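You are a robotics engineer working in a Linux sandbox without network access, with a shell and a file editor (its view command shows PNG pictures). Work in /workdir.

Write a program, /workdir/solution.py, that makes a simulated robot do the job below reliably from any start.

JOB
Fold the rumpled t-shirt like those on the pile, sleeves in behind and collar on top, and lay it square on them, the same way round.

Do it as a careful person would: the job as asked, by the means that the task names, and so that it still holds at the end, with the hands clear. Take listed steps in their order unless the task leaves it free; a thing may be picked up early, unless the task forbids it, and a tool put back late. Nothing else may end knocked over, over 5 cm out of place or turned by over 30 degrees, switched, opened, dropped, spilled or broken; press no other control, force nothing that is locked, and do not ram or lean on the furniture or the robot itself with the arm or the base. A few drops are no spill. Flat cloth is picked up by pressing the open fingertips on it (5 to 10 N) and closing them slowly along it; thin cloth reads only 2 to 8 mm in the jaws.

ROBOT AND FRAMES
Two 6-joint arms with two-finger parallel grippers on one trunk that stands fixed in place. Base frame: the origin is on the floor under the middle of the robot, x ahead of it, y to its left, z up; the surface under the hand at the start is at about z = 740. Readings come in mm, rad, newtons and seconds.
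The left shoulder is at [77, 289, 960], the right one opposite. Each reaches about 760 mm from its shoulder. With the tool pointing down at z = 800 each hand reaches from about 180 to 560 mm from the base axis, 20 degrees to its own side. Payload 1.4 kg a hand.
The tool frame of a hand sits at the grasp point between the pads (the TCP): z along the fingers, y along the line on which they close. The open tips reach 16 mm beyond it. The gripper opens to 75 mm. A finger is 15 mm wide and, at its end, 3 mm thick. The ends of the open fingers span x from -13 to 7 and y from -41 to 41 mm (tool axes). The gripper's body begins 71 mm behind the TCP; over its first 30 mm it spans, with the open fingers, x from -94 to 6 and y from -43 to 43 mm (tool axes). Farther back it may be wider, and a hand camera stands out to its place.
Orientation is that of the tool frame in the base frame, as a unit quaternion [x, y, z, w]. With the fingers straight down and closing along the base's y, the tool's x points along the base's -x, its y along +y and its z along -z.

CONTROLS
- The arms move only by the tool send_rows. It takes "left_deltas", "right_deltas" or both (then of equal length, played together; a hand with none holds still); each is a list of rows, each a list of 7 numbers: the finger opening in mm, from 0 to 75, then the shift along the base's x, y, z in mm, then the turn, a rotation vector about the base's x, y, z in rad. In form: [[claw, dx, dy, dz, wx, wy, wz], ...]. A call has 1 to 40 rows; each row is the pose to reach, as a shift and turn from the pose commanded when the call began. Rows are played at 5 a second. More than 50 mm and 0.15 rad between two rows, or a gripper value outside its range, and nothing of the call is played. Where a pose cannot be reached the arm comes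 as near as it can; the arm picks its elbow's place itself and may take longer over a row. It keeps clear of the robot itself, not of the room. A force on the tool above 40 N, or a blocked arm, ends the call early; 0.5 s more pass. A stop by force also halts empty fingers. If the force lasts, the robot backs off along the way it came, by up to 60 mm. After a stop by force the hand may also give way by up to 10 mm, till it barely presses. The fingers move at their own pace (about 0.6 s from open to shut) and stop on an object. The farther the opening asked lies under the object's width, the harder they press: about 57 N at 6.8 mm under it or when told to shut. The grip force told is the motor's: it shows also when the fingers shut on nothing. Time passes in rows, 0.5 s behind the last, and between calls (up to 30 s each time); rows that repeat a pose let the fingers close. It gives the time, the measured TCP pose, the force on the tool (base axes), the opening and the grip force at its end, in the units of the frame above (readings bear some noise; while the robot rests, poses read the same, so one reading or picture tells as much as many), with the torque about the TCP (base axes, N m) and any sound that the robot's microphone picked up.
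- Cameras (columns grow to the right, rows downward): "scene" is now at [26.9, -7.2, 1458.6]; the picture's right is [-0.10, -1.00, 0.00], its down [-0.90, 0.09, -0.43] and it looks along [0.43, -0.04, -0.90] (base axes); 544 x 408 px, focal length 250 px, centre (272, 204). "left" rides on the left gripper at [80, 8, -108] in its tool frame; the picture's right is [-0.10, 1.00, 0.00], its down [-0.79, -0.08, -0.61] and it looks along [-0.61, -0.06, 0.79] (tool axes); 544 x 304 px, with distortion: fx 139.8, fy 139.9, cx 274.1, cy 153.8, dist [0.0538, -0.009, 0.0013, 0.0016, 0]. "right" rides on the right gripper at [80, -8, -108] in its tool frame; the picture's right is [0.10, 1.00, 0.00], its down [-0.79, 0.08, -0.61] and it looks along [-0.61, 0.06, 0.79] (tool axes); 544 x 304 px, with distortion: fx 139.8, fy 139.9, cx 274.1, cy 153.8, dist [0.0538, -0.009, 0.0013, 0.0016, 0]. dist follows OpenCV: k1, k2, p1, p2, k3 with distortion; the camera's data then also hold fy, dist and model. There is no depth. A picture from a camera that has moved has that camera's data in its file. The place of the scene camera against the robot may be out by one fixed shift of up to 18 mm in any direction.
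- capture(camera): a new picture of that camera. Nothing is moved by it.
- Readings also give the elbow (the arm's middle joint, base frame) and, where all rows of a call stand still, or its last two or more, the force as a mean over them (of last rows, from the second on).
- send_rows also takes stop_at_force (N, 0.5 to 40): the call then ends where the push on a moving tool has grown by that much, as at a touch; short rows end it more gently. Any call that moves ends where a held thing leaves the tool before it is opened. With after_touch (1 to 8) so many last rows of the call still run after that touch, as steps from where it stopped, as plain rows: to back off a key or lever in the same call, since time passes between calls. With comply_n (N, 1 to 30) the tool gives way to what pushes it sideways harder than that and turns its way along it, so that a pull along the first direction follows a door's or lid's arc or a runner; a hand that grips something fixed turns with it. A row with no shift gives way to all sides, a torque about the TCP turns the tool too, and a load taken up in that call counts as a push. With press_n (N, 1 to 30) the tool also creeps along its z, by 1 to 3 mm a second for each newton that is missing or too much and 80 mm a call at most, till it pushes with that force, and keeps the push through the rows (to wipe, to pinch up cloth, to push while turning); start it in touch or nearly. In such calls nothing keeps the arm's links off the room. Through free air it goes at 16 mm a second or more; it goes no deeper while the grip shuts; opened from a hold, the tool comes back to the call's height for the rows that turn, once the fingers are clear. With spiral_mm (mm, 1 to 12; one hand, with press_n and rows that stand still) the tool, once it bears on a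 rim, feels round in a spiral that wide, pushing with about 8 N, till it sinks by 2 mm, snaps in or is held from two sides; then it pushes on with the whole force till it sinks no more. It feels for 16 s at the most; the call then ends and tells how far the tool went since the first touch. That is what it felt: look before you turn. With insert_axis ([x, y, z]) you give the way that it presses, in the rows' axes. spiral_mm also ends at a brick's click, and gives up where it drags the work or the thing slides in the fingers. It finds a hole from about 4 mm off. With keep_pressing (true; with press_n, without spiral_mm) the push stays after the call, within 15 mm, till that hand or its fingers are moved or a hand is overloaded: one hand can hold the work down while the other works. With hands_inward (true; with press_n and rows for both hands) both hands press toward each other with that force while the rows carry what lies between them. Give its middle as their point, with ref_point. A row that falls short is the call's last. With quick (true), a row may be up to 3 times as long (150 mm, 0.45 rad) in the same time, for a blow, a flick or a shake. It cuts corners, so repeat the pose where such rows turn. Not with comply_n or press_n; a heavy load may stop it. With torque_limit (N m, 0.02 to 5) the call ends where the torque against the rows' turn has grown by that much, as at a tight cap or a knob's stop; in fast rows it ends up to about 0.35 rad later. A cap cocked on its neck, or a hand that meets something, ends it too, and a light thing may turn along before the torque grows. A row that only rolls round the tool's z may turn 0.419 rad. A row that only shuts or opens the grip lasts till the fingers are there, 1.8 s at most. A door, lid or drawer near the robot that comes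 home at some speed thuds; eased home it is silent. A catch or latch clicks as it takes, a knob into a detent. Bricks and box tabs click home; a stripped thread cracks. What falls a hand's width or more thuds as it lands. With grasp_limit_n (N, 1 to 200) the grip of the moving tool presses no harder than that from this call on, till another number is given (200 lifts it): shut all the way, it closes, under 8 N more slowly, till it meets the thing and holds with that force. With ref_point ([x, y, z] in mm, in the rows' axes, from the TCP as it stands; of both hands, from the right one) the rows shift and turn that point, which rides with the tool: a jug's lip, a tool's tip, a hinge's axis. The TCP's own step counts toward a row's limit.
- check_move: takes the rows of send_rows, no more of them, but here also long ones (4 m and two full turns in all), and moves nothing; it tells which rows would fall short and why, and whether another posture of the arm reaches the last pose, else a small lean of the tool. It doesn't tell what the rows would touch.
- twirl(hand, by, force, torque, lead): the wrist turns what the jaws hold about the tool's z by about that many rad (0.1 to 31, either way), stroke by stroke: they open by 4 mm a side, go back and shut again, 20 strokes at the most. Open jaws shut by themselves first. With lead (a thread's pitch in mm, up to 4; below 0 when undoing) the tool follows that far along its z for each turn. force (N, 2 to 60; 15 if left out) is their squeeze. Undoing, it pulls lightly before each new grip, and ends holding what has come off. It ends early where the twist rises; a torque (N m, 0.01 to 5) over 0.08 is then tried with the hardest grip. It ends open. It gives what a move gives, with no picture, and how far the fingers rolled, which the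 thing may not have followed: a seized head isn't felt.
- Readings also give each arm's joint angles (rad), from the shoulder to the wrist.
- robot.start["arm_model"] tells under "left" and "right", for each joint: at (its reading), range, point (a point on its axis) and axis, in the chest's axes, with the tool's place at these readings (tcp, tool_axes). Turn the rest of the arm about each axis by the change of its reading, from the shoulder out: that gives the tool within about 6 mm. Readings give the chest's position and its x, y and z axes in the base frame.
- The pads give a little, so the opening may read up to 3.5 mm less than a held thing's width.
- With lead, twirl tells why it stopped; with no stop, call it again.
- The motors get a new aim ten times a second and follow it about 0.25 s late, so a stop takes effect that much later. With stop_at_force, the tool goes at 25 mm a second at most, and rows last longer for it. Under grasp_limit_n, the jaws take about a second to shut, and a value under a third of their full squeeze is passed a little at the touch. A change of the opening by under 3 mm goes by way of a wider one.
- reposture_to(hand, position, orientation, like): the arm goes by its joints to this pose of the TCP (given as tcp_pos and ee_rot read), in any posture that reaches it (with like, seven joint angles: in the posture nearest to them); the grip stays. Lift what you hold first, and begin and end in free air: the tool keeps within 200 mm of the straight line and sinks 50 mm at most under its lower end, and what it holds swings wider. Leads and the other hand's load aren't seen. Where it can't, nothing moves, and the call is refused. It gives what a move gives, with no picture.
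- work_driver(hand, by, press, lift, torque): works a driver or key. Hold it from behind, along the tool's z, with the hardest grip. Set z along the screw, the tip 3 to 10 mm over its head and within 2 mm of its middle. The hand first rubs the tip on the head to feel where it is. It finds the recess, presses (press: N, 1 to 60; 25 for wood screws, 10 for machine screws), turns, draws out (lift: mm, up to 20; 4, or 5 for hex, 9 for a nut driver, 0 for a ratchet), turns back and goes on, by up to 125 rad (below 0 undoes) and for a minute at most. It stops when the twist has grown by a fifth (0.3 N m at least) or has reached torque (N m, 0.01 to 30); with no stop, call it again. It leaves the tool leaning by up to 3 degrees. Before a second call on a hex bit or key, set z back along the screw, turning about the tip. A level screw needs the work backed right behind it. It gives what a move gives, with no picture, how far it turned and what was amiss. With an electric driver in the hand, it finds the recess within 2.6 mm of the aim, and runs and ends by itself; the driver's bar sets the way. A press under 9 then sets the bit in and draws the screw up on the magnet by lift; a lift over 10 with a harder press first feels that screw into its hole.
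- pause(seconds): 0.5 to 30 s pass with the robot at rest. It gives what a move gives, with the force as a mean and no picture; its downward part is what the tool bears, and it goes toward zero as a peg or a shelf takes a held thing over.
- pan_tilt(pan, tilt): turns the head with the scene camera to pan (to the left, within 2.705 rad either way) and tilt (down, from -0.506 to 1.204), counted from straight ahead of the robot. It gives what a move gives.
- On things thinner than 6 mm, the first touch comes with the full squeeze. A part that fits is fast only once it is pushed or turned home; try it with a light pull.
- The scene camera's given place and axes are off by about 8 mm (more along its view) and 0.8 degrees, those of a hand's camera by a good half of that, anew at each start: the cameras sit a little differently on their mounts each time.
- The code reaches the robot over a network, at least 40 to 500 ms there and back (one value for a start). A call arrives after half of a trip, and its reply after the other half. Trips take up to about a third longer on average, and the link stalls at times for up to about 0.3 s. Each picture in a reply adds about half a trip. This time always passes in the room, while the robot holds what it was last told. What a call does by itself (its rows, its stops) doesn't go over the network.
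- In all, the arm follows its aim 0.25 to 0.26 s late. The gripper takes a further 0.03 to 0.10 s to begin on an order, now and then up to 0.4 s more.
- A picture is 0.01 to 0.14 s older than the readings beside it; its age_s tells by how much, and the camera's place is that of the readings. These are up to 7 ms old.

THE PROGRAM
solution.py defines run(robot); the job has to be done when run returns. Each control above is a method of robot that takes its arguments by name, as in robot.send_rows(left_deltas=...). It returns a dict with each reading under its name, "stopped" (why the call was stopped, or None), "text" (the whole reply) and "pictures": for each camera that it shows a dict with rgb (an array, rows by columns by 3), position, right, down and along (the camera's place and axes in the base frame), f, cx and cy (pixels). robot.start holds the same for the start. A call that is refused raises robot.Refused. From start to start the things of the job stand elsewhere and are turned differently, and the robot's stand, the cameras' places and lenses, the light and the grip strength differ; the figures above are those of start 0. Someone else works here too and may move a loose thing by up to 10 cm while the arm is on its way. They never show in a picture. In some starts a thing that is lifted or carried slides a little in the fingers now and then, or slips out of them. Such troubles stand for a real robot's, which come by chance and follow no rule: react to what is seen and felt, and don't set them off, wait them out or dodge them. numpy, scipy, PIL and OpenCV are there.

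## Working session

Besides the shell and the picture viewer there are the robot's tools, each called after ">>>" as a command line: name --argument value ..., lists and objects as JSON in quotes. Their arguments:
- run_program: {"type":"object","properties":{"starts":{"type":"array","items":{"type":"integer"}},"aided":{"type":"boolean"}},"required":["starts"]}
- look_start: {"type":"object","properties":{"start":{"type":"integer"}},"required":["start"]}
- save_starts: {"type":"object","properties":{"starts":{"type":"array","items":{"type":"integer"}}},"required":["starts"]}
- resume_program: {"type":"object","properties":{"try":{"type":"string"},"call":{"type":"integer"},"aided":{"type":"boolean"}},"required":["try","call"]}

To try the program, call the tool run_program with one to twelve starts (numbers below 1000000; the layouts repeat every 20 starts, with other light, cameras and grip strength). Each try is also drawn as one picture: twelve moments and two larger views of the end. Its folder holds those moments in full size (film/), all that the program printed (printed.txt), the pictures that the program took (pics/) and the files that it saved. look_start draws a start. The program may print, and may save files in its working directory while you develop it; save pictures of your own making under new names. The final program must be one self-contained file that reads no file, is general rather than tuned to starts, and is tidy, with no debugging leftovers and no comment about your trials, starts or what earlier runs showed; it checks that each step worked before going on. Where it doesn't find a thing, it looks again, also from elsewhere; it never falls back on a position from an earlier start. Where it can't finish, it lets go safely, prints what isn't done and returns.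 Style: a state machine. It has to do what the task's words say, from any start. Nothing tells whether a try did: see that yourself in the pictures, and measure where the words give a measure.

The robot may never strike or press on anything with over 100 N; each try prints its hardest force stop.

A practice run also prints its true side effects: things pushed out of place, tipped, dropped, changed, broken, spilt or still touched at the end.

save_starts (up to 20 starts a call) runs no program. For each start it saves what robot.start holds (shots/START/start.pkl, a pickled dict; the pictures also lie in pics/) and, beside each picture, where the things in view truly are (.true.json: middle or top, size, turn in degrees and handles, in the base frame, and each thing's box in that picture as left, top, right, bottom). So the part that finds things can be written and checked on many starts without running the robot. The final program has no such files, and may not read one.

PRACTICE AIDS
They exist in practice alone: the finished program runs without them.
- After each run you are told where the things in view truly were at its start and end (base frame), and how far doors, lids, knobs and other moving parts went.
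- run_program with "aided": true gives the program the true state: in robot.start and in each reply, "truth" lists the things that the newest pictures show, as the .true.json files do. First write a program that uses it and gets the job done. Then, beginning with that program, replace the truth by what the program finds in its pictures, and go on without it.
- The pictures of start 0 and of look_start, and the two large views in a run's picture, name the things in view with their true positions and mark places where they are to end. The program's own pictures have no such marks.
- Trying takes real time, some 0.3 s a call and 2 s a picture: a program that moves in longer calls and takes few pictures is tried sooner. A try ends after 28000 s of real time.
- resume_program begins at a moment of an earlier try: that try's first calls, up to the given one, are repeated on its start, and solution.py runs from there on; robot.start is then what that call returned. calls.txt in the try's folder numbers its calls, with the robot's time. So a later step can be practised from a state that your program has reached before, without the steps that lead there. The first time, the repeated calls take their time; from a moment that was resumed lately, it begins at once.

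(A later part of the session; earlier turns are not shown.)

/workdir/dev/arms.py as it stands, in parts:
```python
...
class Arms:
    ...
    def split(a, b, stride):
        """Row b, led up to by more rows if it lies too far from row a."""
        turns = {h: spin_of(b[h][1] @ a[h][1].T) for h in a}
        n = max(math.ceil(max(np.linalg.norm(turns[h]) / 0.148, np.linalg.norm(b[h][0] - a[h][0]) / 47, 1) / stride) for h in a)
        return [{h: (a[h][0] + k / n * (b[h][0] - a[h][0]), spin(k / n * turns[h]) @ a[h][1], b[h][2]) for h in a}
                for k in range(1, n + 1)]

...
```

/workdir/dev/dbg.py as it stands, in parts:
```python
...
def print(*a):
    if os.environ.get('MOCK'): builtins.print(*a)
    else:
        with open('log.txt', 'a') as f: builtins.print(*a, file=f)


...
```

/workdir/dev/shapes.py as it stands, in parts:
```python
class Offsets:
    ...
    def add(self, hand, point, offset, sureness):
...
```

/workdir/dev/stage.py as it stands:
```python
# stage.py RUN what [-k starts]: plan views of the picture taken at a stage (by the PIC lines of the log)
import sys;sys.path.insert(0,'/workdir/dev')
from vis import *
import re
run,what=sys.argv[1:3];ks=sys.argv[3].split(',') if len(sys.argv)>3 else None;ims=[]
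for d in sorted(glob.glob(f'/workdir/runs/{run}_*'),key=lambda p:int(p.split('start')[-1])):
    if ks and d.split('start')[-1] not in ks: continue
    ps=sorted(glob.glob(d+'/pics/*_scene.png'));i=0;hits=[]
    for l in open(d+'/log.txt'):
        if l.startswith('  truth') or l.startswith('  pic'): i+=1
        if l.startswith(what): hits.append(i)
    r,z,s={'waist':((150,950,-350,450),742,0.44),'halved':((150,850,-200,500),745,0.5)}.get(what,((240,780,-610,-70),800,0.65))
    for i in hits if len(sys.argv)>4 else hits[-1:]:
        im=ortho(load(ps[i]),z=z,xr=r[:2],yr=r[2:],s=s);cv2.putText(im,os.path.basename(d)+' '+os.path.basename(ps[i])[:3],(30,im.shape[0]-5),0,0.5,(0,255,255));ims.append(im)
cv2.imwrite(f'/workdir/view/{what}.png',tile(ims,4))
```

```bash
cd /workdir; for k in 0 16 8 1 17 9 14 6 10 3 7 11; do echo "== $k"; grep -E "VAR|FAIL|NOTE|WIDE|HANG|LAID|^halved" runs/021_start$k/log.txt | sed -E 's/ +/ /g; s/\[ /[/g' | cut -c1-125; done; python3 dev/stage.py 021 halved
```

```text
== 0
VAR {'w': 0, 'p': 0, 'k': 1}
 NOTE ['left hand out of reach, approached as far as the arm can: row 11 (row 11: the arm is stretched; short by 0.0 mm and 0
WIDE 0 377 span 383 neck [7 -1 159] corners [-55 227 149] [-35 -226 132] [49 -214 266] [-41 245 275]
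HANG span 381 neck [12 4 175] corners [-28 236 165] [-45 -222 161] [37 -231 271] [-32 262 309]
LAID A span 375 neck [303 27 2] corners [152 145 2] [270 -220 2] [230 -180 34] [122 209 1]
HANG span 378 neck [33 -6 167] corners [-32 231 164] [-56 -215 158] [27 -230 267] [-5 223 302]
LAID B span 376 neck [322 13 2] corners [203 137 4] [270 -242 2] [227 -167 34] [168 206 1]
LAID C span 377 neck [329 13 2] corners [209 135 3] [275 -226 2] [220 -218 7] [183 200 1]
LAID D span 376 neck [329 11 2] corners [207 118 2] [278 -230 2] [226 -215 9] [214 192 8]
LAID E span 377 neck [335 -2 2] corners [201 141 1] [263 -231 2] [214 -208 10] [178 204 1]
halved [431.9 308.7] -1.34 stray 0.5 print 158 tips [365.8 373.6] seams [224.0, 235.0] sh 350.0
== 16
VAR {'w': 0, 'p': 4, 'k': 1}
WIDE 0 394 span 394 neck [25 -20 188] corners [-50 210 113] [-47 -237 124] [36 -233 292] [-4 222 279]
HANG span 384 neck [28 -8 201] corners [9 212 132] [-62 -228 160] [32 -234 303] [16 264 306]
LAID E span 386 neck [301 6 5] corners [273 191 3] [263 -247 2] [217 -189 19] [144 209 1]
HANG span 383 neck [33 -20 192] corners [4 200 132] [-41 -239 158] [33 -231 302] [44 231 305]
LAID A span 386 neck [307 7 5] corners [276 189 2] [265 -239 3] [214 -180 19] [163 211 2]
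LAID B span 388 neck [313 10 5] corners [279 206 2] [284 -251 13] [213 -179 17] [160 213 7]
LAID C span 389 neck [299 18 4] corners [279 205 3] [279 -249 12] [210 -183 15] [136 213 7]
LAID D span 386 neck [290 17 6] corners [279 215 2] [276 -232 13] [206 -202 18] [141 216 10]
halved [455. 327.3] -1.37 stray 1.4 print 125 tips [351.5 359.2] seams [225.0, 242.0] sh 356.0
== 8
VAR {'w': 0, 'p': 3, 'k': 2}
WIDE 0 369 span 369 neck [22 -48 185] corners [-53 211 148] [-78 -192 137] [23 -180 318] [-26 245 271]
LAID D span 360 neck [277 -19 4] corners [231 199 9] [262 -188 2] [190 -168 22] [136 227 1]
HANG span 361 neck [20 -57 194] corners [14 200 164] [-69 -211 172] [7 -184 324] [45 222 287]
LAID A span 359 neck [276 -31 5] corners [232 181 5] [257 -210 2] [200 -160 27] [179 223 1]
LAID C span 358 neck [281 -27 4] corners [244 206 2] [272 -223 13] [191 -168 15] [175 225 2]
LAID E span 359 neck [274 -34 4] corners [238 181 2] [249 -210 2] [198 -168 27] [208 221 4]
LAID B span 358 neck [288 -26 4] corners [242 200 11] [267 -229 8] [197 -149 35] [185 226 1]
halved [421.7 349.6] -1.41 stray 1.1 print 153 tips [345.3 354.5] seams [239.0, 200.0] sh 343.0
== 1
VAR {'w': 15, 'p': 1, 'k': 1}
WIDE 0 383 span 385 neck [25 15 179] corners [-64 223 141] [-73 -200 130] [26 -218 276] [-26 214 290]
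WIDE 15 398 span 393 neck [23 17 180] corners [-61 224 140] [-72 -198 129] [26 -220 274] [-26 217 290]
HANG span 389 neck [34 19 199] corners [-24 217 157] [-46 -214 162] [28 -225 285] [0 221 319]
LAID B span 387 neck [305 50 4] corners [244 203 7] [282 -195 5] [226 -180 16] [143 209 1]
LAID C span 387 neck [306 56 11] corners [251 203 2] [284 -192 5] [242 -180 16] [150 209 2]
LAID D span 391 neck [292 55 12] corners [245 210 2] [300 -211 11] [236 -193 22] [149 233 1]
LAID E span 388 neck [292 57 12] corners [210 171 2] [285 -203 7] [246 -183 19] [161 216 1]
LAID A span 386 neck [296 50 12] corners [211 161 2] [274 -209 9] [236 -182 28] [172 218 1]
halved [443. 324.7] -1.33 stray 0.4 print 149 tips [326.1 363.9] seams [231.0, 241.0] sh 343.0
== 17
VAR {'w': 15, 'p': 0, 'k': 2}
 NOTE ['left hand out of reach, approached as far as the arm can: row 7 (row 7: the arm is stretched; short by 0.0 mm and 0.0
WIDE 0 389 span 396 neck [14 -13 162] corners [-67 210 153] [-40 -218 134] [35 -231 276] [-8 250 266]
WIDE 15 404 span 407 neck [17 -12 165] corners [-74 221 155] [-44 -218 135] [28 -233 275] [-24 251 269]
HANG span 397 neck [21 -11 182] corners [-22 230 165] [-74 -191 177] [6 -235 286] [-1 265 299]
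LAID A span 395 neck [309 -2 10] corners [225 195 2] [258 -240 2] [209 -231 24] [156 218 1]
LAID C span 394 neck [322 3 2] corners [236 202 7] [271 -232 2] [207 -206 5] [162 214 4]
LAID E span 397 neck [309 0 5] corners [230 197 6] [257 -221 3] [213 -207 6] [191 226 1]
LAID B span 396 neck [307 0 5] corners [243 208 2] [272 -236 13] [205 -200 5] [171 226 1]
LAID D span 398 neck [311 8 2] corners [245 222 2] [275 -229 14] [209 -205 6] [176 226 5]
halved [448. 316.4] -1.38 stray 0.7 print 138 tips [336.3 360.5] seams [236.0, 233.0] sh 332.0
== 9
VAR {'w': 15, 'p': 4, 'k': 2}
 NOTE ['stopped in row 14 (right hand): the held thing left the tool; the commanded pose is now the measured one']
WIDE 0 356 span 355 neck [39 -61 202] corners [-55 172 121] [-77 -217 144] [-8 -146 312] [79 217 270]
WIDE 15 371 span 364 neck [40 -55 208] corners [-52 178 130] [-79 -210 144] [-10 -144 315] [77 217 280]
HANG span 355 neck [26 -54 216] corners [4 166 146] [-61 -198 182] [-9 -162 333] [105 186 308]
LAID E span 363 neck [292 -25 7] corners [230 144 2] [255 -236 6] [159 -158 5] [215 243 5]
HANG span 356 neck [28 -53 213] corners [-2 161 152] [-49 -228 179] [0 -147 337] [102 215 305]
LAID B span 363 neck [295 -12 12] corners [259 171 6] [272 -227 2] [170 -134 5] [188 258 18]
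LAID D span 364 neck [292 -10 11] corners [260 173 7] [271 -232 2] [177 -150 5] [191 229 12]
LAID A span 364 neck [299 -20 8] corners [252 152 2] [252 -228 3] [170 -134 7] [209 216 23]
LAID C span 365 neck [295 -16 4] corners [248 170 2] [264 -219 2] [180 -132 6] [186 256 24]
halved [422.7 356.3] -1.41 stray 0.7 print 135 tips [349.1 349.2] seams [252.0, 207.0] sh 342.0
== 14
VAR {'w': 30, 'p': 2, 'k': 1}
WIDE 0 371 span 378 neck [31 -15 174] corners [-48 224 146] [-37 -204 120] [-3 -189 288] [0 238 273]
WIDE 15 386 span 390 neck [26 -12 179] corners [-60 230 151] [-44 -201 119] [-6 -191 288] [-4 240 277]
WIDE 30 401 span 400 neck [25 -14 179] corners [-62 233 148] [-44 -203 120] [-6 -194 289] [-3 241 273]
LAID C span 389 neck [311 4 9] corners [210 185 13] [281 -208 4] [195 -189 5] [148 209 5]
LAID D span 388 neck [298 12 14] corners [233 194 2] [297 -205 8] [195 -188 5] [155 224 1]
LAID E span 390 neck [302 6 12] corners [226 181 2] [280 -216 9] [187 -193 5] [176 224 1]
LAID A span 391 neck [307 2 12] corners [218 198 2] [274 -220 8] [185 -189 5] [172 222 1]
LAID B span 392 neck [307 7 12] corners [234 196 1] [285 -224 7] [192 -176 5] [160 215 1]
halved [436.6 323.2] -1.39 stray 0.5 print 136 tips [337.2 359.8] seams [240.0, 223.0] sh 335.0
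== 6
VAR {'w': 30, 'p': 1, 'k': 2}
 NOTE ['stopped in row 7 (left hand): the held thing left the tool; the commanded pose is now the measured one']
FAIL spread stopped in row 7 (left hand): the held thing left the tool; the commanded pose is now the measured one
== 10
VAR {'w': 30, 'p': 0, 'k': 3}
WIDE 0 376 span 386 neck [26 37 173] corners [-50 240 148] [-37 -202 110] [38 -223 253] [-13 208 298]
WIDE 15 391 span 397 neck [22 35 176] corners [-45 241 146] [-39 -204 112] [36 -226 254] [-11 212 297]
WIDE 30 406 span 406 neck [20 33 181] corners [-44 241 147] [-39 -205 116] [37 -230 259] [-9 214 298]
HANG span 407 neck [16 25 195] corners [23 217 161] [-56 -220 155] [17 -232 272] [19 203 324]
LAID A span 397 neck [299 35 5] corners [265 211 2] [278 -236 2] [225 -210 22] [153 209 5]
LAID D span 399 neck [287 47 7] corners [267 242 2] [299 -229 2] [224 -220 15] [145 228 14]
LAID B span 399 neck [309 40 4] corners [266 247 2] [301 -222 2] [233 -212 14] [150 214 11]
LAID E span 398 neck [309 39 4] corners [263 238 2] [297 -222 2] [240 -214 14] [160 217 14]
LAID C span 398 neck [312 44 4] corners [260 227 4] [304 -221 2] [234 -203 14] [153 225 15]
halved [466.3 326.5] -1.32 stray 0.6 print 131 tips [327.9 353. ] seams [229.0, 256.0] sh 328.0
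== 3
VAR {'w': 45, 'p': 3, 'k': 1}
WIDE 0 367 span 376 neck [61 -13 163] corners [-39 206 134] [-95 -186 146] [-17 -197 276] [-4 239 281]
WIDE 15 382 span 387 neck [56 -11 165] corners [-43 203 135] [-96 -192 147] [-18 -198 276] [-2 246 280]
WIDE 30 397 span 396 neck [56 -10 168] corners [-44 201 136] [-92 -197 147] [-19 -197 277] [-3 248 281]
WIDE 45 412 span 404 neck [56 -11 170] corners [-45 198 136] [-89 -200 146] [-19 -197 277] [-4 249 281]
LAID D span 392 neck [320 21 9] corners [244 191 3] [282 -224 14] [206 -230 8] [128 232 1]
HANG span 393 neck [50 -8 177] corners [9 174 164] [-76 -196 185] [-18 -203 290] [53 238 321]
LAID E span 392 neck [305 23 7] corners [198 163 1] [260 -230 8] [202 -196 5] [157 236 1]
LAID A span 393 neck [330 13 5] corners [232 150 2] [263 -238 12] [201 -190 5] [169 240 1]
LAID B span 393 neck [334 12 5] corners [250 162 2] [275 -229 13] [209 -177 6] [168 207 3]
LAID C span 392 neck [338 9 3] corners [261 165 1] [273 -235 11] [208 -178 9] [167 211 1]
halved [432. 325.1] -1.38 stray 0.6 print 142 tips [366.1 377.8] seams [248.0, 229.0] sh 336.0
== 7
VAR {'w': 45, 'p': 2, 'k': 2}
 NOTE ['left hand out of reach, approached as far as the arm can: row 9 (row 9: the arm is stretched; short by 0.0 mm and 0.0
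WIDE 0 379 span 384 neck [9 17 170] corners [-34 237 150] [-38 -203 116] [19 -220 264] [-12 248 274]
WIDE 15 394 span 396 neck [8 18 172] corners [-33 239 150] [-47 -201 117] [16 -223 263] [-18 255 275]
WIDE 30 409 span 405 neck [7 18 175] corners [-34 241 151] [-45 -201 118] [19 -228 265] [-15 257 275]
WIDE 45 424 span 413 neck [6 18 178] corners [-36 241 152] [-45 -200 120] [20 -230 266] [-20 259 277]
LAID C span 402 neck [288 39 5] corners [209 190 2] [280 -185 4] [213 -235 19] [151 239 1]
HANG span 408 neck [27 0 191] corners [-6 233 177] [-37 -203 163] [-6 -238 286] [29 244 311]
LAID E span 402 neck [304 32 8] corners [194 181 2] [266 -196 2] [171 -239 3] [169 226 1]
LAID B span 403 neck [303 36 8] corners [224 209 2] [277 -192 3] [217 -237 4] [150 233 1]
LAID D span 401 neck [295 40 6] corners [219 210 2] [287 -187 5] [208 -242 -39] [166 240 1]
LAID A span 403 neck [312 31 2] corners [225 201 2] [261 -198 14] [177 -239 -30] [166 243 1]
halved [452.7 342.8] -1.3 stray 0.4 print 151 tips [346.5 374.9] seams [241.0, 237.0] sh 347.0
== 11
VAR {'w': 45, 'p': 1, 'k': 3}
 NOTE ['stopped in row 14 (right hand): the held thing left the tool; the commanded pose is now the measured one']
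WIDE 0 388 span 385 neck [42 2 187] corners [-46 224 136] [-60 -222 131] [26 -216 268] [-11 241 296]
WIDE 15 403 span 395 neck [31 3 189] corners [-46 226 135] [-60 -227 133] [25 -216 269] [-12 245 296]
WIDE 30 418 span 406 neck [27 5 191] corners [-45 226 135] [-60 -225 131] [25 -220 268] [-12 250 297]
WIDE 45 433 span 415 neck [23 4 193] corners [-41 226 134] [-60 -223 131] [24 -224 268] [-11 256 296]
HANG span 410 neck [11 -1 215] corners [22 220 161] [-76 -203 178] [4 -230 291] [21 276 339]
LAID B span 411 neck [281 29 7] corners [260 226 2] [287 -231 2] [215 -195 41] [117 231 1]
HANG span 413 neck [22 -2 210] corners [20 213 159] [-53 -213 169] [1 -244 288] [33 247 337]
LAID E span 410 neck [285 20 6] corners [261 206 2] [263 -225 2] [211 -246 31] [146 234 1]
LAID C span 412 neck [278 26 7] corners [264 216 2] [277 -222 2] [211 -242 21] [132 231 5]
LAID A span 412 neck [284 25 6] corners [264 208 2] [270 -228 2] [213 -242 16] [143 238 4]
LAID D span 413 neck [276 28 7] corners [268 227 2] [290 -218 2] [208 -239 11] [135 235 2]
halved [460.6 353.4] -1.44 stray 0.9 print 116 tips [342.6 353. ] seams [249.0, 251.0] sh 354.0
```

View /workdir/view/halved.png

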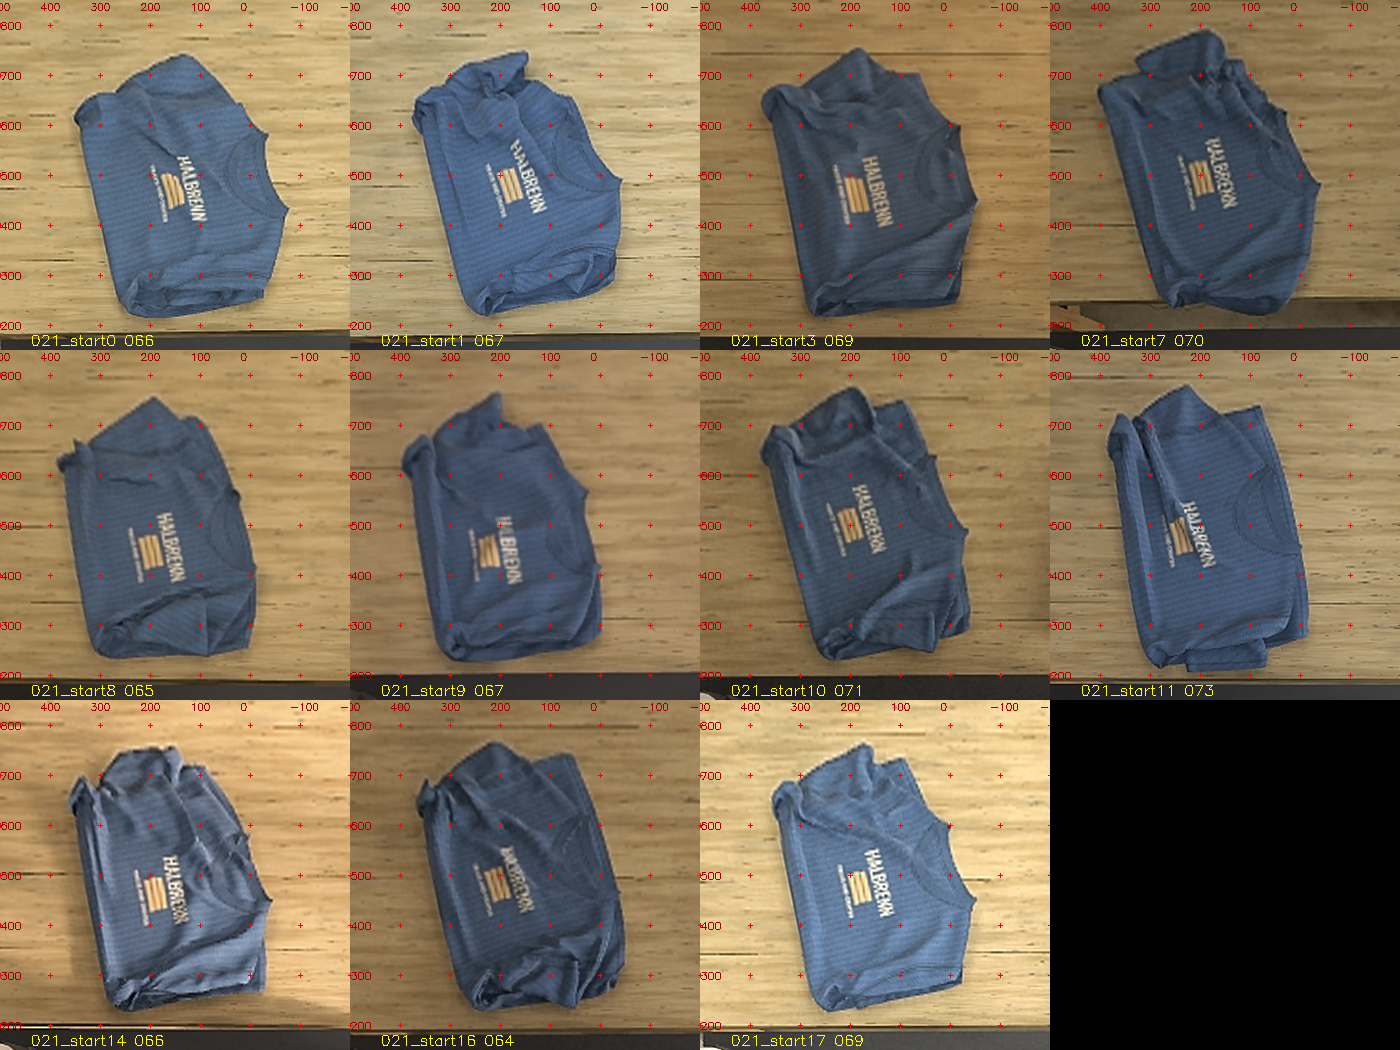

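```bash
cd /workdir && grep -H "FAIL" runs/0{11,12,13,14,15,16,17,18,19,20,21}*/log.txt | cut -c1-170; echo; grep -H -A3 "left the tool" runs/0{13,14,15,17,18,19,20,21}*/log.txt | grep -E "stop [lr]" | grep -E "open (0\.[0-9]|1\.[0-2]) " | cut -c1-150; echo; cat runs/021_start6/log.txt | cut -c1-150
```

```text
runs/014_start1/log.txt:FAIL empty
runs/014_start10/log.txt:FAIL short
runs/014_start14/log.txt:FAIL stopped in row 15 (left hand): the arm was blocked (arm near the other arm); the commanded pose is now the measured one
runs/014_start7/log.txt:FAIL no near side
runs/014_start9/log.txt:FAIL stopped in row 3 (left hand): the force on the tool passed its limit at 40 N (the readings are from after the stop); the commanded pose is no
runs/015_start0/log.txt:FAIL short
runs/015_start1/log.txt:FAIL stopped in row 19 (right hand): the force on the tool passed its limit at 40 N (the readings are from after the stop); the commanded pose is 
runs/015_start10/log.txt:FAIL short
runs/015_start11/log.txt:FAIL stopped in row 9 (right hand): the force on the tool passed its limit at 40 N (the readings are from after the stop); the commanded pose is 
runs/015_start14/log.txt:FAIL stopped in row 21 (right hand): the force on the tool passed its limit at 40 N (the readings are from after the stop); the commanded pose is
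runs/015_start16/log.txt:FAIL stopped in row 2 (left hand): the force on the tool passed its limit at 40 N (the readings are from after the stop); the commanded pose is n
runs/015_start17/log.txt:FAIL stopped in row 26 (right hand): the force on the tool passed its limit at 40 N (the readings are from after the stop); the commanded pose is
runs/015_start3/log.txt:FAIL short
runs/015_start6/log.txt:FAIL empty
runs/015_start7/log.txt:FAIL stopped in row 13 (right hand): the force on the tool passed its limit at 40 N (the readings are from after the stop); the commanded pose is 
runs/015_start8/log.txt:FAIL stopped in row 9 (right hand): the force on the tool passed its limit at 40 N (the readings are from after the stop); the commanded pose is n
runs/015_start9/log.txt:FAIL stopped in row 4 (right hand): the force on the tool passed its limit at 40 N (the readings are from after the stop); the commanded pose is n
runs/017_start1/log.txt:FAIL stopped in row 2 (left hand): the force on the tool passed its limit at 44 N (the readings are from after the stop); the commanded pose is no
runs/017_start10/log.txt:FAIL short
runs/017_start11/log.txt:FAIL stopped in row 35 (right hand): the force on the tool passed its limit at 40 N (the readings are from after the stop); the commanded pose is
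runs/017_start14/log.txt:FAIL stopped in row 4 (left hand): the force on the tool passed its limit at 43 N (the readings are from after the stop); the commanded pose is n
runs/017_start17/log.txt:FAIL stopped in row 33 (right hand): the force on the tool passed its limit at 40 N (the readings are from after the stop); the commanded pose is
runs/017_start3/log.txt:FAIL stopped in row 7 (right hand): the held thing left the tool; the commanded pose is now the measured one
runs/017_start6/log.txt:FAIL stopped in row 33 (right hand): the force on the tool passed its limit at 40 N (the readings are from after the stop); the commanded pose is 
runs/017_start7/log.txt:FAIL stopped in row 3 (left hand): the force on the tool passed its limit at 46 N (the readings are from after the stop); the commanded pose is no
runs/017_start8/log.txt:FAIL stopped in row 25 (left hand): the force on the tool passed its limit at 40 N (the readings are from after the stop); the commanded pose is n
runs/017_start9/log.txt:FAIL short
runs/018_start1/log.txt:FAIL take_up stopped in row 4 (left hand): the force on the tool passed its limit at 45 N (the readings are from after the stop); the commanded po
runs/018_start10/log.txt:FAIL return_pile an arm fell short
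runs/018_start11/log.txt:FAIL take_up stopped in row 4 (left hand): the force on the tool passed its limit at 45 N (the readings are from after the stop); the commanded p
runs/018_start16/log.txt:FAIL take_up stopped in row 4 (left hand): the force on the tool passed its limit at 40 N (the readings are from after the stop); the commanded p
runs/018_start17/log.txt:FAIL take_up stopped in row 3 (left hand): the force on the tool passed its limit at 40 N (the readings are from after the stop); the commanded p
runs/018_start3/log.txt:FAIL take_up stopped in row 3 (left hand): the force on the tool passed its limit at 47 N (the readings are from after the stop); the commanded po
runs/018_start6/log.txt:FAIL take_up stopped in row 3 (left hand): the force on the tool passed its limit at 51 N (the readings are from after the stop); the commanded po
runs/018_start8/log.txt:FAIL take_up stopped in row 5 (left hand): the force on the tool passed its limit at 53 N (the readings are from after the stop); the commanded po
runs/018_start9/log.txt:FAIL take_up stopped in row 4 (left hand): the force on the tool passed its limit at 58 N (the readings are from after the stop); the commanded po
runs/019_start0/log.txt:FAIL return_pile stopped in row 16 (right hand): the force on the tool passed its limit at 40 N (the readings are from after the stop); the comman
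runs/021_start6/log.txt:FAIL spread stopped in row 7 (left hand): the held thing left the tool; the commanded pose is now the measured one

runs/021_start6/log.txt-stop l [ 715  213 1337] err [0 0 0] F [0 0 0] open 0.0 26.9

VAR {'w': 30, 'p': 1, 'k': 2}
  truth [[605, 119, 742], [537, -314, 742], [207, -73, 741], [260, -71, 751]] neck [266, 175, 747] top 791.0
  PILE [([422, -524, 769], 3.0), ([427, -530, 749], 0.0)]
LOOK [ 439.6 -518.7] 0.03 t 4.2
mounts {'left': array([ 3. ,  0.5, -4. ]), 'right': array([-3. ,  1.5,  1. ])}
  truth [[605, 119, 742], [537, -314, 742], [207, -73, 741], [260, -71, 751]] neck [266, 175, 747] top 791.0
  PILE [([422, -524, 769], 3.0), ([427, -530, 749], 0.0)]
  moved 0.0
  PILE [([422, -524, 769], 3.0), ([427, -530, 749], 0.0)]
  reg l [0. 0.] [5.6 5. ] 1.0
  PILE [([422, -524, 769], 3.0), ([427, -530, 749], 0.0)]
  reg r [4.3 4. ] [7.7 4.9] 1.0
press l [596  80 749] err [-2  1  2] F [0 0 1] open 59.8 0.0
press r [ 543 -275  749] err [-2  0  1] F [0 0 2] open 60.2 0.1
closed l [608  72 746] err [0 0 0] F [-5  1  9] open 1.7 48.2
closed r [ 542 -277  741] err [0 0 0] F [5 0 8] open 3.4 46.6
up l [596  80 775] err [ -2   1 -11] F [ 8 -3 -1] open 1.4 47.2
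up r [ 543 -275  775] err [  4   0 -10] F [ 1  0 -1] open 3.4 47.2
  NOTE ['stopped in row 7 (left hand): the held thing left the tool; the commanded pose is now the measured one']
stop l [ 715  213 1337] err [0 0 0] F [0 0 0] open 0.0 26.9
stop r [ 729 -206 1330] err [0 0 0] F [ 0  0 -3] open 3.4 47.0
FAIL spread stopped in row 7 (left hand): the held thing left the tool; the commanded pose is now the measured one
  truth [[729, -118, 916], [752, -211, 1319], [821, -245, 780], [727, 23, 745]] neck [682, -189, 748] top 1339.0
```

```bash
cd /workdir && for r in 018 019 020 021; do for d in $(ls -d runs/${r}_* | sort -V); do echo -n "${d#runs/}: "; grep -E "^up|^stop|^hang [lr]|^laid" $d/log.txt | awk '{printf "%s%s%s ", substr($1,1,1), $2, $(NF-1)}'; echo; done; done; tail -12 runs/017_start3/log.txt | cut -c1-150; grep -h -B6 -A4 "FAIL" runs/019_start0/log.txt | cut -c1-160
```

```text
018_start0: sl2.2 sr2.5 ul2.0 ur2.3 sl8.5 sr8.8 ul3.2 ur3.9 hl3.2 hr3.4 ul2.5 ur6.4 hl2.3 hr6.2 ll2.3 lr5.9 hl2.3 hr5.9 ll2.3 lr5.5 hl2.3 hr5.5 ll2.3 lr4.7 
018_start1: ul2.7 ur3.0 ul3.0 ur3.4 hl3.0 hr3.4 sl49.4 sr74.5 
018_start3: ul4.0 ur3.8 ul4.0 ur3.0 hl3.8 hr3.0 sl71.2 sr75.0 
018_start6: ul0.0 ur3.7 ul2.4 ul3.4 ur2.7 hl3.4 hr2.4 sl70.7 sr75.1 
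018_start7: ul2.6 ur3.4 ul3.0 ur5.4 hl2.8 hr5.0 ul4.2 ur3.6 hl3.8 hr3.6 ll3.8 lr3.6 hl3.6 hr3.6 ll3.6 lr3.6 hl3.6 hr3.4 ll3.6 lr3.4 sl73.6 sr0.0 
018_start8: ul2.6 ur3.7 ul3.0 ur3.7 hl3.0 hr3.7 sl74.4 sr74.7 sl50.0 sr74.7 
018_start9: ul2.0 ur3.5 ul3.9 ur3.9 hl3.5 hr3.5 sl73.7 sr74.5 sl52.3 sr74.5 
018_start10: ul2.8 ur3.5 ul3.8 ur5.9 hl3.8 hr3.8 ul3.8 ur3.5 hl3.5 hr3.1 ll3.5 lr2.8 hl3.5 hr2.4 ll3.1 lr2.4 hl3.1 hr2.4 ll3.1 lr2.4 sl73.1 sr74.5 sl73.1 sr74.9 
018_start11: ul2.9 ur3.6 ul3.0 ur3.6 hl3.0 hr3.6 sl71.8 sr74.9 
018_start14: ul2.4 ur3.3 ul5.1 ur3.1 hl4.6 hr2.9 ul5.3 ur6.8 hl5.1 hr6.6 ll4.8 lr6.4 hl4.8 hr6.2 ll4.8 lr6.2 hl4.8 hr5.9 ll4.6 lr5.9 
018_start16: ul2.2 ur3.2 ul7.0 ur4.8 hl7.0 hr4.8 sl49.9 sr74.9 
018_start17: ul4.9 ur4.1 ul3.2 ur3.0 hl3.0 hr2.7 sl50.2 sr74.8 
019_start0: ul2.9 ur3.4 ul3.6 ur3.0 hl3.6 hr3.0 ul4.9 ur4.5 hl4.3 hr4.3 ll4.2 lr4.2 hl4.2 hr4.2 ll4.2 lr4.2 sl74.4 sr0.0 
019_start1: sl2.7 sr3.8 ul2.7 ur3.8 ul3.0 ur3.4 hl3.0 hr3.4 ul5.7 ur6.1 hl3.8 hr5.3 ll3.8 lr5.3 
019_start3: ul3.6 ur4.0 ul3.6 ur3.4 hl3.4 hr3.4 sl27.4 sr28.7 ul4.9 ur6.8 hl4.4 hr6.8 ll4.4 lr6.5 hl4.4 hr6.5 ll4.4 lr6.3 
019_start6: ul0.0 ur3.7 ul3.1 ul3.7 ur3.1 hl3.7 hr3.1 ul5.4 ur4.8 hl4.8 hr4.8 ll4.8 lr4.4 
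019_start7: ul2.8 ur4.2 ul3.2 ur3.2 hl2.8 hr3.2 ul2.8 ur5.0 hl2.8 hr5.0 ll2.8 lr5.0 hl2.8 hr4.8 ll2.8 lr4.8 
019_start8: ul1.9 ur3.3 ul3.0 ur3.3 hl3.0 hr3.3 sl54.8 sr75.1 ul3.3 ur3.0 hl3.0 hr3.0 ll3.0 lr3.0 hl3.0 hr3.0 ll3.0 lr3.0 
019_start9: ul2.3 ur3.9 ul3.1 ur4.3 hl3.1 hr4.3 ul5.1 ur7.8 hl5.1 hr7.8 ll5.1 lr7.4 hl4.7 hr7.4 ll4.7 lr7.4 
019_start10: ul2.8 ur3.5 ul3.8 ur3.5 hl3.5 hr3.1 sl73.8 sr0.0 ul4.9 ur5.2 hl4.5 hr4.2 ll4.5 lr3.8 hl4.5 hr3.8 ll4.5 lr3.8 
019_start11: ul3.0 ur3.4 ul3.0 ur3.8 hl2.9 hr3.8 ul6.7 ur5.7 hl4.4 hr5.3 ll4.4 lr5.3 hl4.2 hr5.1 ll4.2 lr5.1 
019_start14: ul2.9 ur3.5 ul3.3 ur4.0 hl3.3 hr3.7 ul3.3 ur8.4 hl3.1 hr8.1 ll3.1 lr7.9 hl3.1 hr5.3 ll3.1 lr5.1 
019_start16: ul2.2 ur2.9 ul2.9 ur2.9 hl2.9 hr2.9 ul2.2 ur6.7 hl1.9 hr6.4 ll1.9 lr6.4 
019_start17: ul2.7 ur0.0 ur3.8 ul3.0 ur3.0 hl3.0 hr3.0 ul3.5 ur2.4 hl3.2 hr2.4 ll3.0 lr2.4 hl3.0 hr2.7 ll3.0 lr2.7 
020_start0: ul2.7 ur3.2 ul3.2 ur3.1 hl3.2 hr3.1 ul3.4 ur4.8 hl3.2 hr4.5 ll3.2 lr4.2 
020_start1: ul2.3 ur3.8 sl15.2 sr14.8 ul3.0 ur3.0 hl3.0 hr3.0 ul6.5 ur4.6 hl5.7 hr4.6 ll6.1 lr4.6 
020_start3: ul3.6 ur3.6 sl7.4 sr7.0 ul3.6 ur3.0 hl3.6 hr3.0 sl19.6 sr18.6 ul5.5 ur6.5 hl3.4 hr5.5 ll3.4 lr5.3 
020_start6: ul1.7 ur3.4 ul4.1 ur3.4 hl3.7 hr3.4 ul4.8 ur4.8 hl4.4 hr4.4 ll4.4 lr4.4 
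020_start7: ul3.0 ur2.8 ul3.2 ur3.6 hl3.2 hr3.6 ul2.2 ur4.8 hl2.0 hr4.2 ll2.0 lr4.2 
020_start8: ul1.9 ur3.3 ul3.3 ur3.7 hl3.3 hr3.7 ul6.3 ur4.1 hl3.0 hr4.1 ll3.0 lr3.7 
020_start9: ul2.7 ur3.5 ul3.1 ur3.5 hl3.1 hr3.1 ul4.3 ur8.6 hl3.9 hr5.1 ll3.9 lr5.1 
020_start10: ul2.8 ur3.8 ul5.9 ur3.1 hl5.9 hr3.1 ul3.8 ur3.1 ur3.5 ur4.5 hl3.8 hr4.5 ll3.8 lr4.5 
020_start11: ul3.0 ur3.4 ul3.2 ur2.9 hl3.2 hr2.9 ul4.4 ur3.2 ur4.8 hl4.0 hr4.8 ll4.0 lr4.8 
020_start14: ul2.2 ur3.1 ul3.5 ur3.3 hl3.5 hr3.3 ul6.6 ur5.3 hl4.4 hr5.1 ll4.4 lr4.8 
020_start16: ul2.2 ur3.5 ul2.9 ur3.5 hl2.9 hr3.5 ul2.9 ur4.5 hl2.9 hr4.2 ll2.9 lr4.2 
020_start17: sl6.5 sr7.3 ul2.4 ur3.2 ul3.8 ur3.0 hl3.8 hr3.0 ul6.8 ur0.0 ur3.0 ur4.9 hl6.5 hr4.6 ll6.5 lr4.6 
021_start0: sl30.3 sr29.6 ul3.2 ur3.8 ul3.6 ur3.4 
021_start1: ul2.7 ur3.8 ul3.4 ur3.4 
021_start3: ul3.6 ur4.6 ul3.2 ur2.3 
021_start6: ul1.4 ur3.4 sl0.0 sr3.4 
021_start7: ul3.2 ur2.8 ul3.6 ur3.2 
021_start8: ul2.2 ur3.7 ul3.3 ur4.1 
021_start9: ul2.0 ur3.1 sl7.8 sr8.6 ul3.1 ur4.3 
021_start10: ul2.8 ur3.5 ul5.2 ur3.8 
021_start11: ul3.0 ur3.4 sl7.0 sr7.4 ul3.4 ur3.4 
021_start14: ul1.8 ur3.3 ul3.7 ur3.7 
021_start16: ul3.2 ur3.5 ul2.9 ur4.5 
021_start17: ul3.8 ur0.0 ur4.6 ul3.0 ur3.0 
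  GAP 5 [13  8  9] [333.7 238.5 870. ] [394.4  15.  870. ]
  reg left guess [-12.9  16.6] [-12.   25.2] 0.92
  reg right guess [-4.9  9.5] [-20.2  17.6] 1.0
  GAP 1 [2 8 9] [340.6 229.7 740. ] [411.2  10.6 740. ]
press t 122.2 real 813 l [341. 230. 740.] err [-5.2  3.9  4.2] F [-2.2  0.2 11.4] open 73.5 0.1
press t 122.2 real 813 r [411.  11. 740.] err [-7.9 -1.9  5.2] F [-4.2 -3.   9.6] open 74.5 1.1
  GAP 1 [0 8 9] [340.6 229.7 731.2] [411.2  10.6 732.2]
  NOTE ['stopped in row 7 (right hand): the held thing left the tool; the commanded pose is now the measured one']
stop t 125.6 real 862 l [344. 240. 743.] err [0. 0. 0.] F [ 0.2 -2.6 25.5] open 18.6 3.5
stop t 125.6 real 862 r [397.  12. 745.] err [0. 0. 0.] F [-3.  -2.7 17.2] open 21.7 0.4
FAIL stopped in row 7 (right hand): the held thing left the tool; the commanded pose is now the measured one
  truth [[730, 87, 742], [354, -41, 742], [356, 26, 745], [735, 195, 741]] neck [545, -7, 745] open 0.4 top 787.0 {}
  PILE [([510, -529, 769], 4.0), ([512, -529, 749], 0.0)]
STACK [ 515.7 -577.9] 0.04 329 294 home [ 512.6 -551.8] -0.05
STROKE -1 -76 0.01 24 -> [ 515.7 -553.3] -0.07
  NOTE ['stopped in row 16 (right hand): the force on the tool passed its limit at 40 N (the readings are from after the stop); the commanded pose is now the me
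stop l [ 230  560 1009] err [-4  6 -4] F [0 0 0] open 74.4 0.1
stop r [ 443 -755  758] err [0 0 0] F [ 5 -4  1] open 0.0 0.0
FAIL return_pile stopped in row 16 (right hand): the force on the tool passed its limit at 40 N (the readings are from after the stop); the commanded pose is no
  truth [[531, -543, 783], [563, -586, 781], [533, -515, 786], [496, -587, 780]] neck [627, -520, 781] top 847.0
  PILE [([510, -529, 769], 4.0), ([512, -529, 749], 0.0)]
```

```bash
cd /workdir && cat > dev/lay.py <<'E'
import sys,re,glob,numpy as np
np.set_printoptions(precision=0,suppress=True)
num=lambda s:[float(x) for x in re.findall(r'-?\d+\.?\d*',s.replace('float64',''))]
for d in sorted(glob.glob(f'/workdir/runs/{sys.argv[1]}_*'),key=lambda p:int(p.split('start')[-1])):
    P=None
    for l in open(d+'/log.txt'):
        if l.startswith('  PILE'): P=num(l)[:4];B=num(l)[4:8]
        if l.startswith('LOOK'): E=num(l)[:3]
        if l.startswith('  truth'): T=num(l)
        if P is None: continue
        a=np.radians(P[3]);R=np.array([[np.cos(a),np.sin(a)],[-np.sin(a),np.cos(a)]]);loc=lambda p:R@(np.array(p[:2])-P[:2])
        if l.startswith('laid l'): n=num(l);L=loc(np.add(n[:2],n[3:5]))
        if l.startswith('laid r'): n=num(l);Rr=loc(np.add(n[:2],n[3:5]))
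        if l.startswith(('PACKET','FINAL')):
            print(d.split('start')[-1].ljust(2),l[:5],'z',int(P[2]),'est',loc(E),round(np.degrees(E[2])-P[3]),'L',L,'R',Rr,'neck',loc(T[12:14]),'hem',loc(T[0:2]),loc(T[3:5]),'slv',loc(T[6:8]),loc(T[9:11]),'top',int(T[15]),np.array(num(l)))
E
python3 dev/lay.py 020 | sed -E 's/\.//g; s/ +/ /g; s/\[ /[/g' | grep FINAL;  python3 dev/lay.py 019 | sed -E 's/\.//g; s/ +/ /g; s/\[ /[/g' | grep FINAL
```

```text
0 FINAL z 769 est [10 -9] 0 L [-165 -114] R [86 -129] neck [163 1] hem [74 13] [83 -23] slv [66 52] [-26 -31] top 825 [8 -9 -9 12 2 3 5 12 2]
1 FINAL z 769 est [11 -11] 0 L [-160 -118] R [94 -135] neck [151 -15] hem [114 46] [71 -18] slv [32 52] [33 -42] top 823 [-4 3 -25 5 5 8 4 4 2]
3 FINAL z 769 est [5 -6] -1 L [-147 -129] R [94 -133] neck [137 -28] hem [151 60] [111 -76] slv [40 37] [38 -31] top 819 [1 1 -17 4 2 19 8 -10 -10]
6 FINAL z 769 est [5 11] -1 L [-164 -122] R [80 -139] neck [146 -6] hem [112 -4] [76 -52] slv [54 9] [27 -18] top 840 [-13 -14 -35 -7 -1 10 17 5 -11]
7 FINAL z 769 est [12 13] 0 L [-167 -124] R [103 -131] neck [153 -32] hem [59 3] [64 -18] slv [54 71] [43 -26] top 843 [8 -2 -23 8 9 4 10 42 9]
8 FINAL z 769 est [-5 -2] -2 L [-163 -134] R [89 -155] neck [155 -52] hem [16 -80] [75 -77] slv [45 3] [76 -32] top 844 [-22 -13 -13 -12 1 34 6 47 -27]
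9 FINAL z 769 est [-6 32] -1 L [-150 -129] R [81 -136] neck [151 -1] hem [160 23] [85 -159] slv [31 -147] [74 -22] top 826 [-23 -14 -7 -13 -1 30 7 4 12]
10 FINAL z 769 est [7 17] 1 L [-173 -119] R [53 -129] neck [127 -46] hem [22 8] [46 12] slv [18 17] [23 22] top 831 [10 -14 -47 16 19 25 15 1 -25]
11 FINAL z 769 est [-1 1] -1 L [-167 -139] R [79 -147] neck [121 1] hem [8 -51] [62 -47] slv [59 -43] [-42 -33] top 842 [-22 -12 -46 -11 1 46 9 -4 -15]
14 FINAL z 769 est [11 -1] -2 L [-168 -119] R [89 -149] neck [117 -52] hem [8 -24] [54 -40] slv [29 34] [-20 -3] top 826 [0 -13 -44 7 14 22 12 10 -28]
16 FINAL z 769 est [19 -7] -1 L [-162 -135] R [80 -137] neck [166 -47] hem [54 -35] [46 4] slv [72 31] [54 -25] top 839 [-6 -11 -3 -4 3 14 12 35 -22]
17 FINAL z 769 est [7 -4] -1 L [-175 -127] R [55 -156] neck [106 -72] hem [13 -49] [28 -93] slv [11 -28] [-3 -62] top 832 [-20 -12 -45 -11 14 34 7 -10 -18]
0 FINAL z 769 est [11 -9] 0 L [-165 -131] R [74 -145] neck [116 0] hem [19 -16] [49 -62] slv [24 12] [-18 -57] top 853 [-2 -14 -41 4 16 9 8 -5 19]
1 FINAL z 769 est [12 -11] 0 L [-161 -134] R [79 -143] neck [147 -20] hem [111 47] [95 -12] slv [47 58] [16 -25] top 837 [1 7 -29 7 5 6 5 3 -11]
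3 FINAL z 769 est [4 -7] -1 L [-150 -142] R [98 -146] neck [165 -29] hem [128 25] [111 -110] slv [70 -31] [65 -1] top 826 [2 7 -16 9 2 47 9 18 -32]
6 FINAL z 769 est [4 11] -1 L [-163 -123] R [90 -132] neck [158 -14] hem [119 71] [63 14] slv [70 65] [33 -25] top 833 [-3 1 -28 4 -2 1 14 15 -17]
7 FINAL z 769 est [13 14] 0 L [-161 -129] R [93 -124] neck [176 -20] hem [80 16] [54 -38] slv [45 79] [25 -5] top 824 [8 5 -9 14 0 4 9 31 -22]
8 FINAL z 769 est [-5 -1] -1 L [-164 -142] R [89 -162] neck [118 -88] hem [-141 -57] [-136 72] slv [-13 55] [100 -48] top 844 [-19 -11 -39 -10 48 16 9 52 -15]
9 FINAL z 769 est [-5 33] 0 L [-147 -141] R [98 -141] neck [166 -39] hem [138 78] [95 -79] slv [40 -158] [103 -14] top 837 [-20 -12 -24 -6 -1 38 12 44 -33]
10 FINAL z 769 est [7 18] 1 L [-166 -128] R [114 -134] neck [111 -3] hem [26 37] [82 -15] slv [32 48] [-37 -32] top 824 [-4 -11 -45 1 32 6 9 -16 -13]
11 FINAL z 769 est [-1 1] -1 L [-157 -138] R [92 -143] neck [170 -36] hem [137 56] [100 -91] slv [15 -116] [56 -20] top 818 [-10 0 -16 2 3 37 7 3 -31]
14 FINAL z 769 est [11 -1] -1 L [-165 -134] R [75 -150] neck [160 -22] hem [67 2] [72 -101] slv [89 -24] [66 -24] top 825 [-6 -2 -10 -1 1 30 18 28 -25]
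16 FINAL z 769 est [20 -6] -1 L [-157 -143] R [77 -129] neck [171 -42] hem [105 44] [52 -2] slv [78 42] [101 -26] top 827 [-11 6 -9 8 3 5 11 47 -13]
17 FINAL z 769 est [8 -4] 0 L [-170 -139] R [115 -148] neck [127 -37] hem [-106 -71] [-132 57] slv [1 51] [30 -27] top 839 [-12 -12 -45 -9 55 12 11 -16 -27]
```

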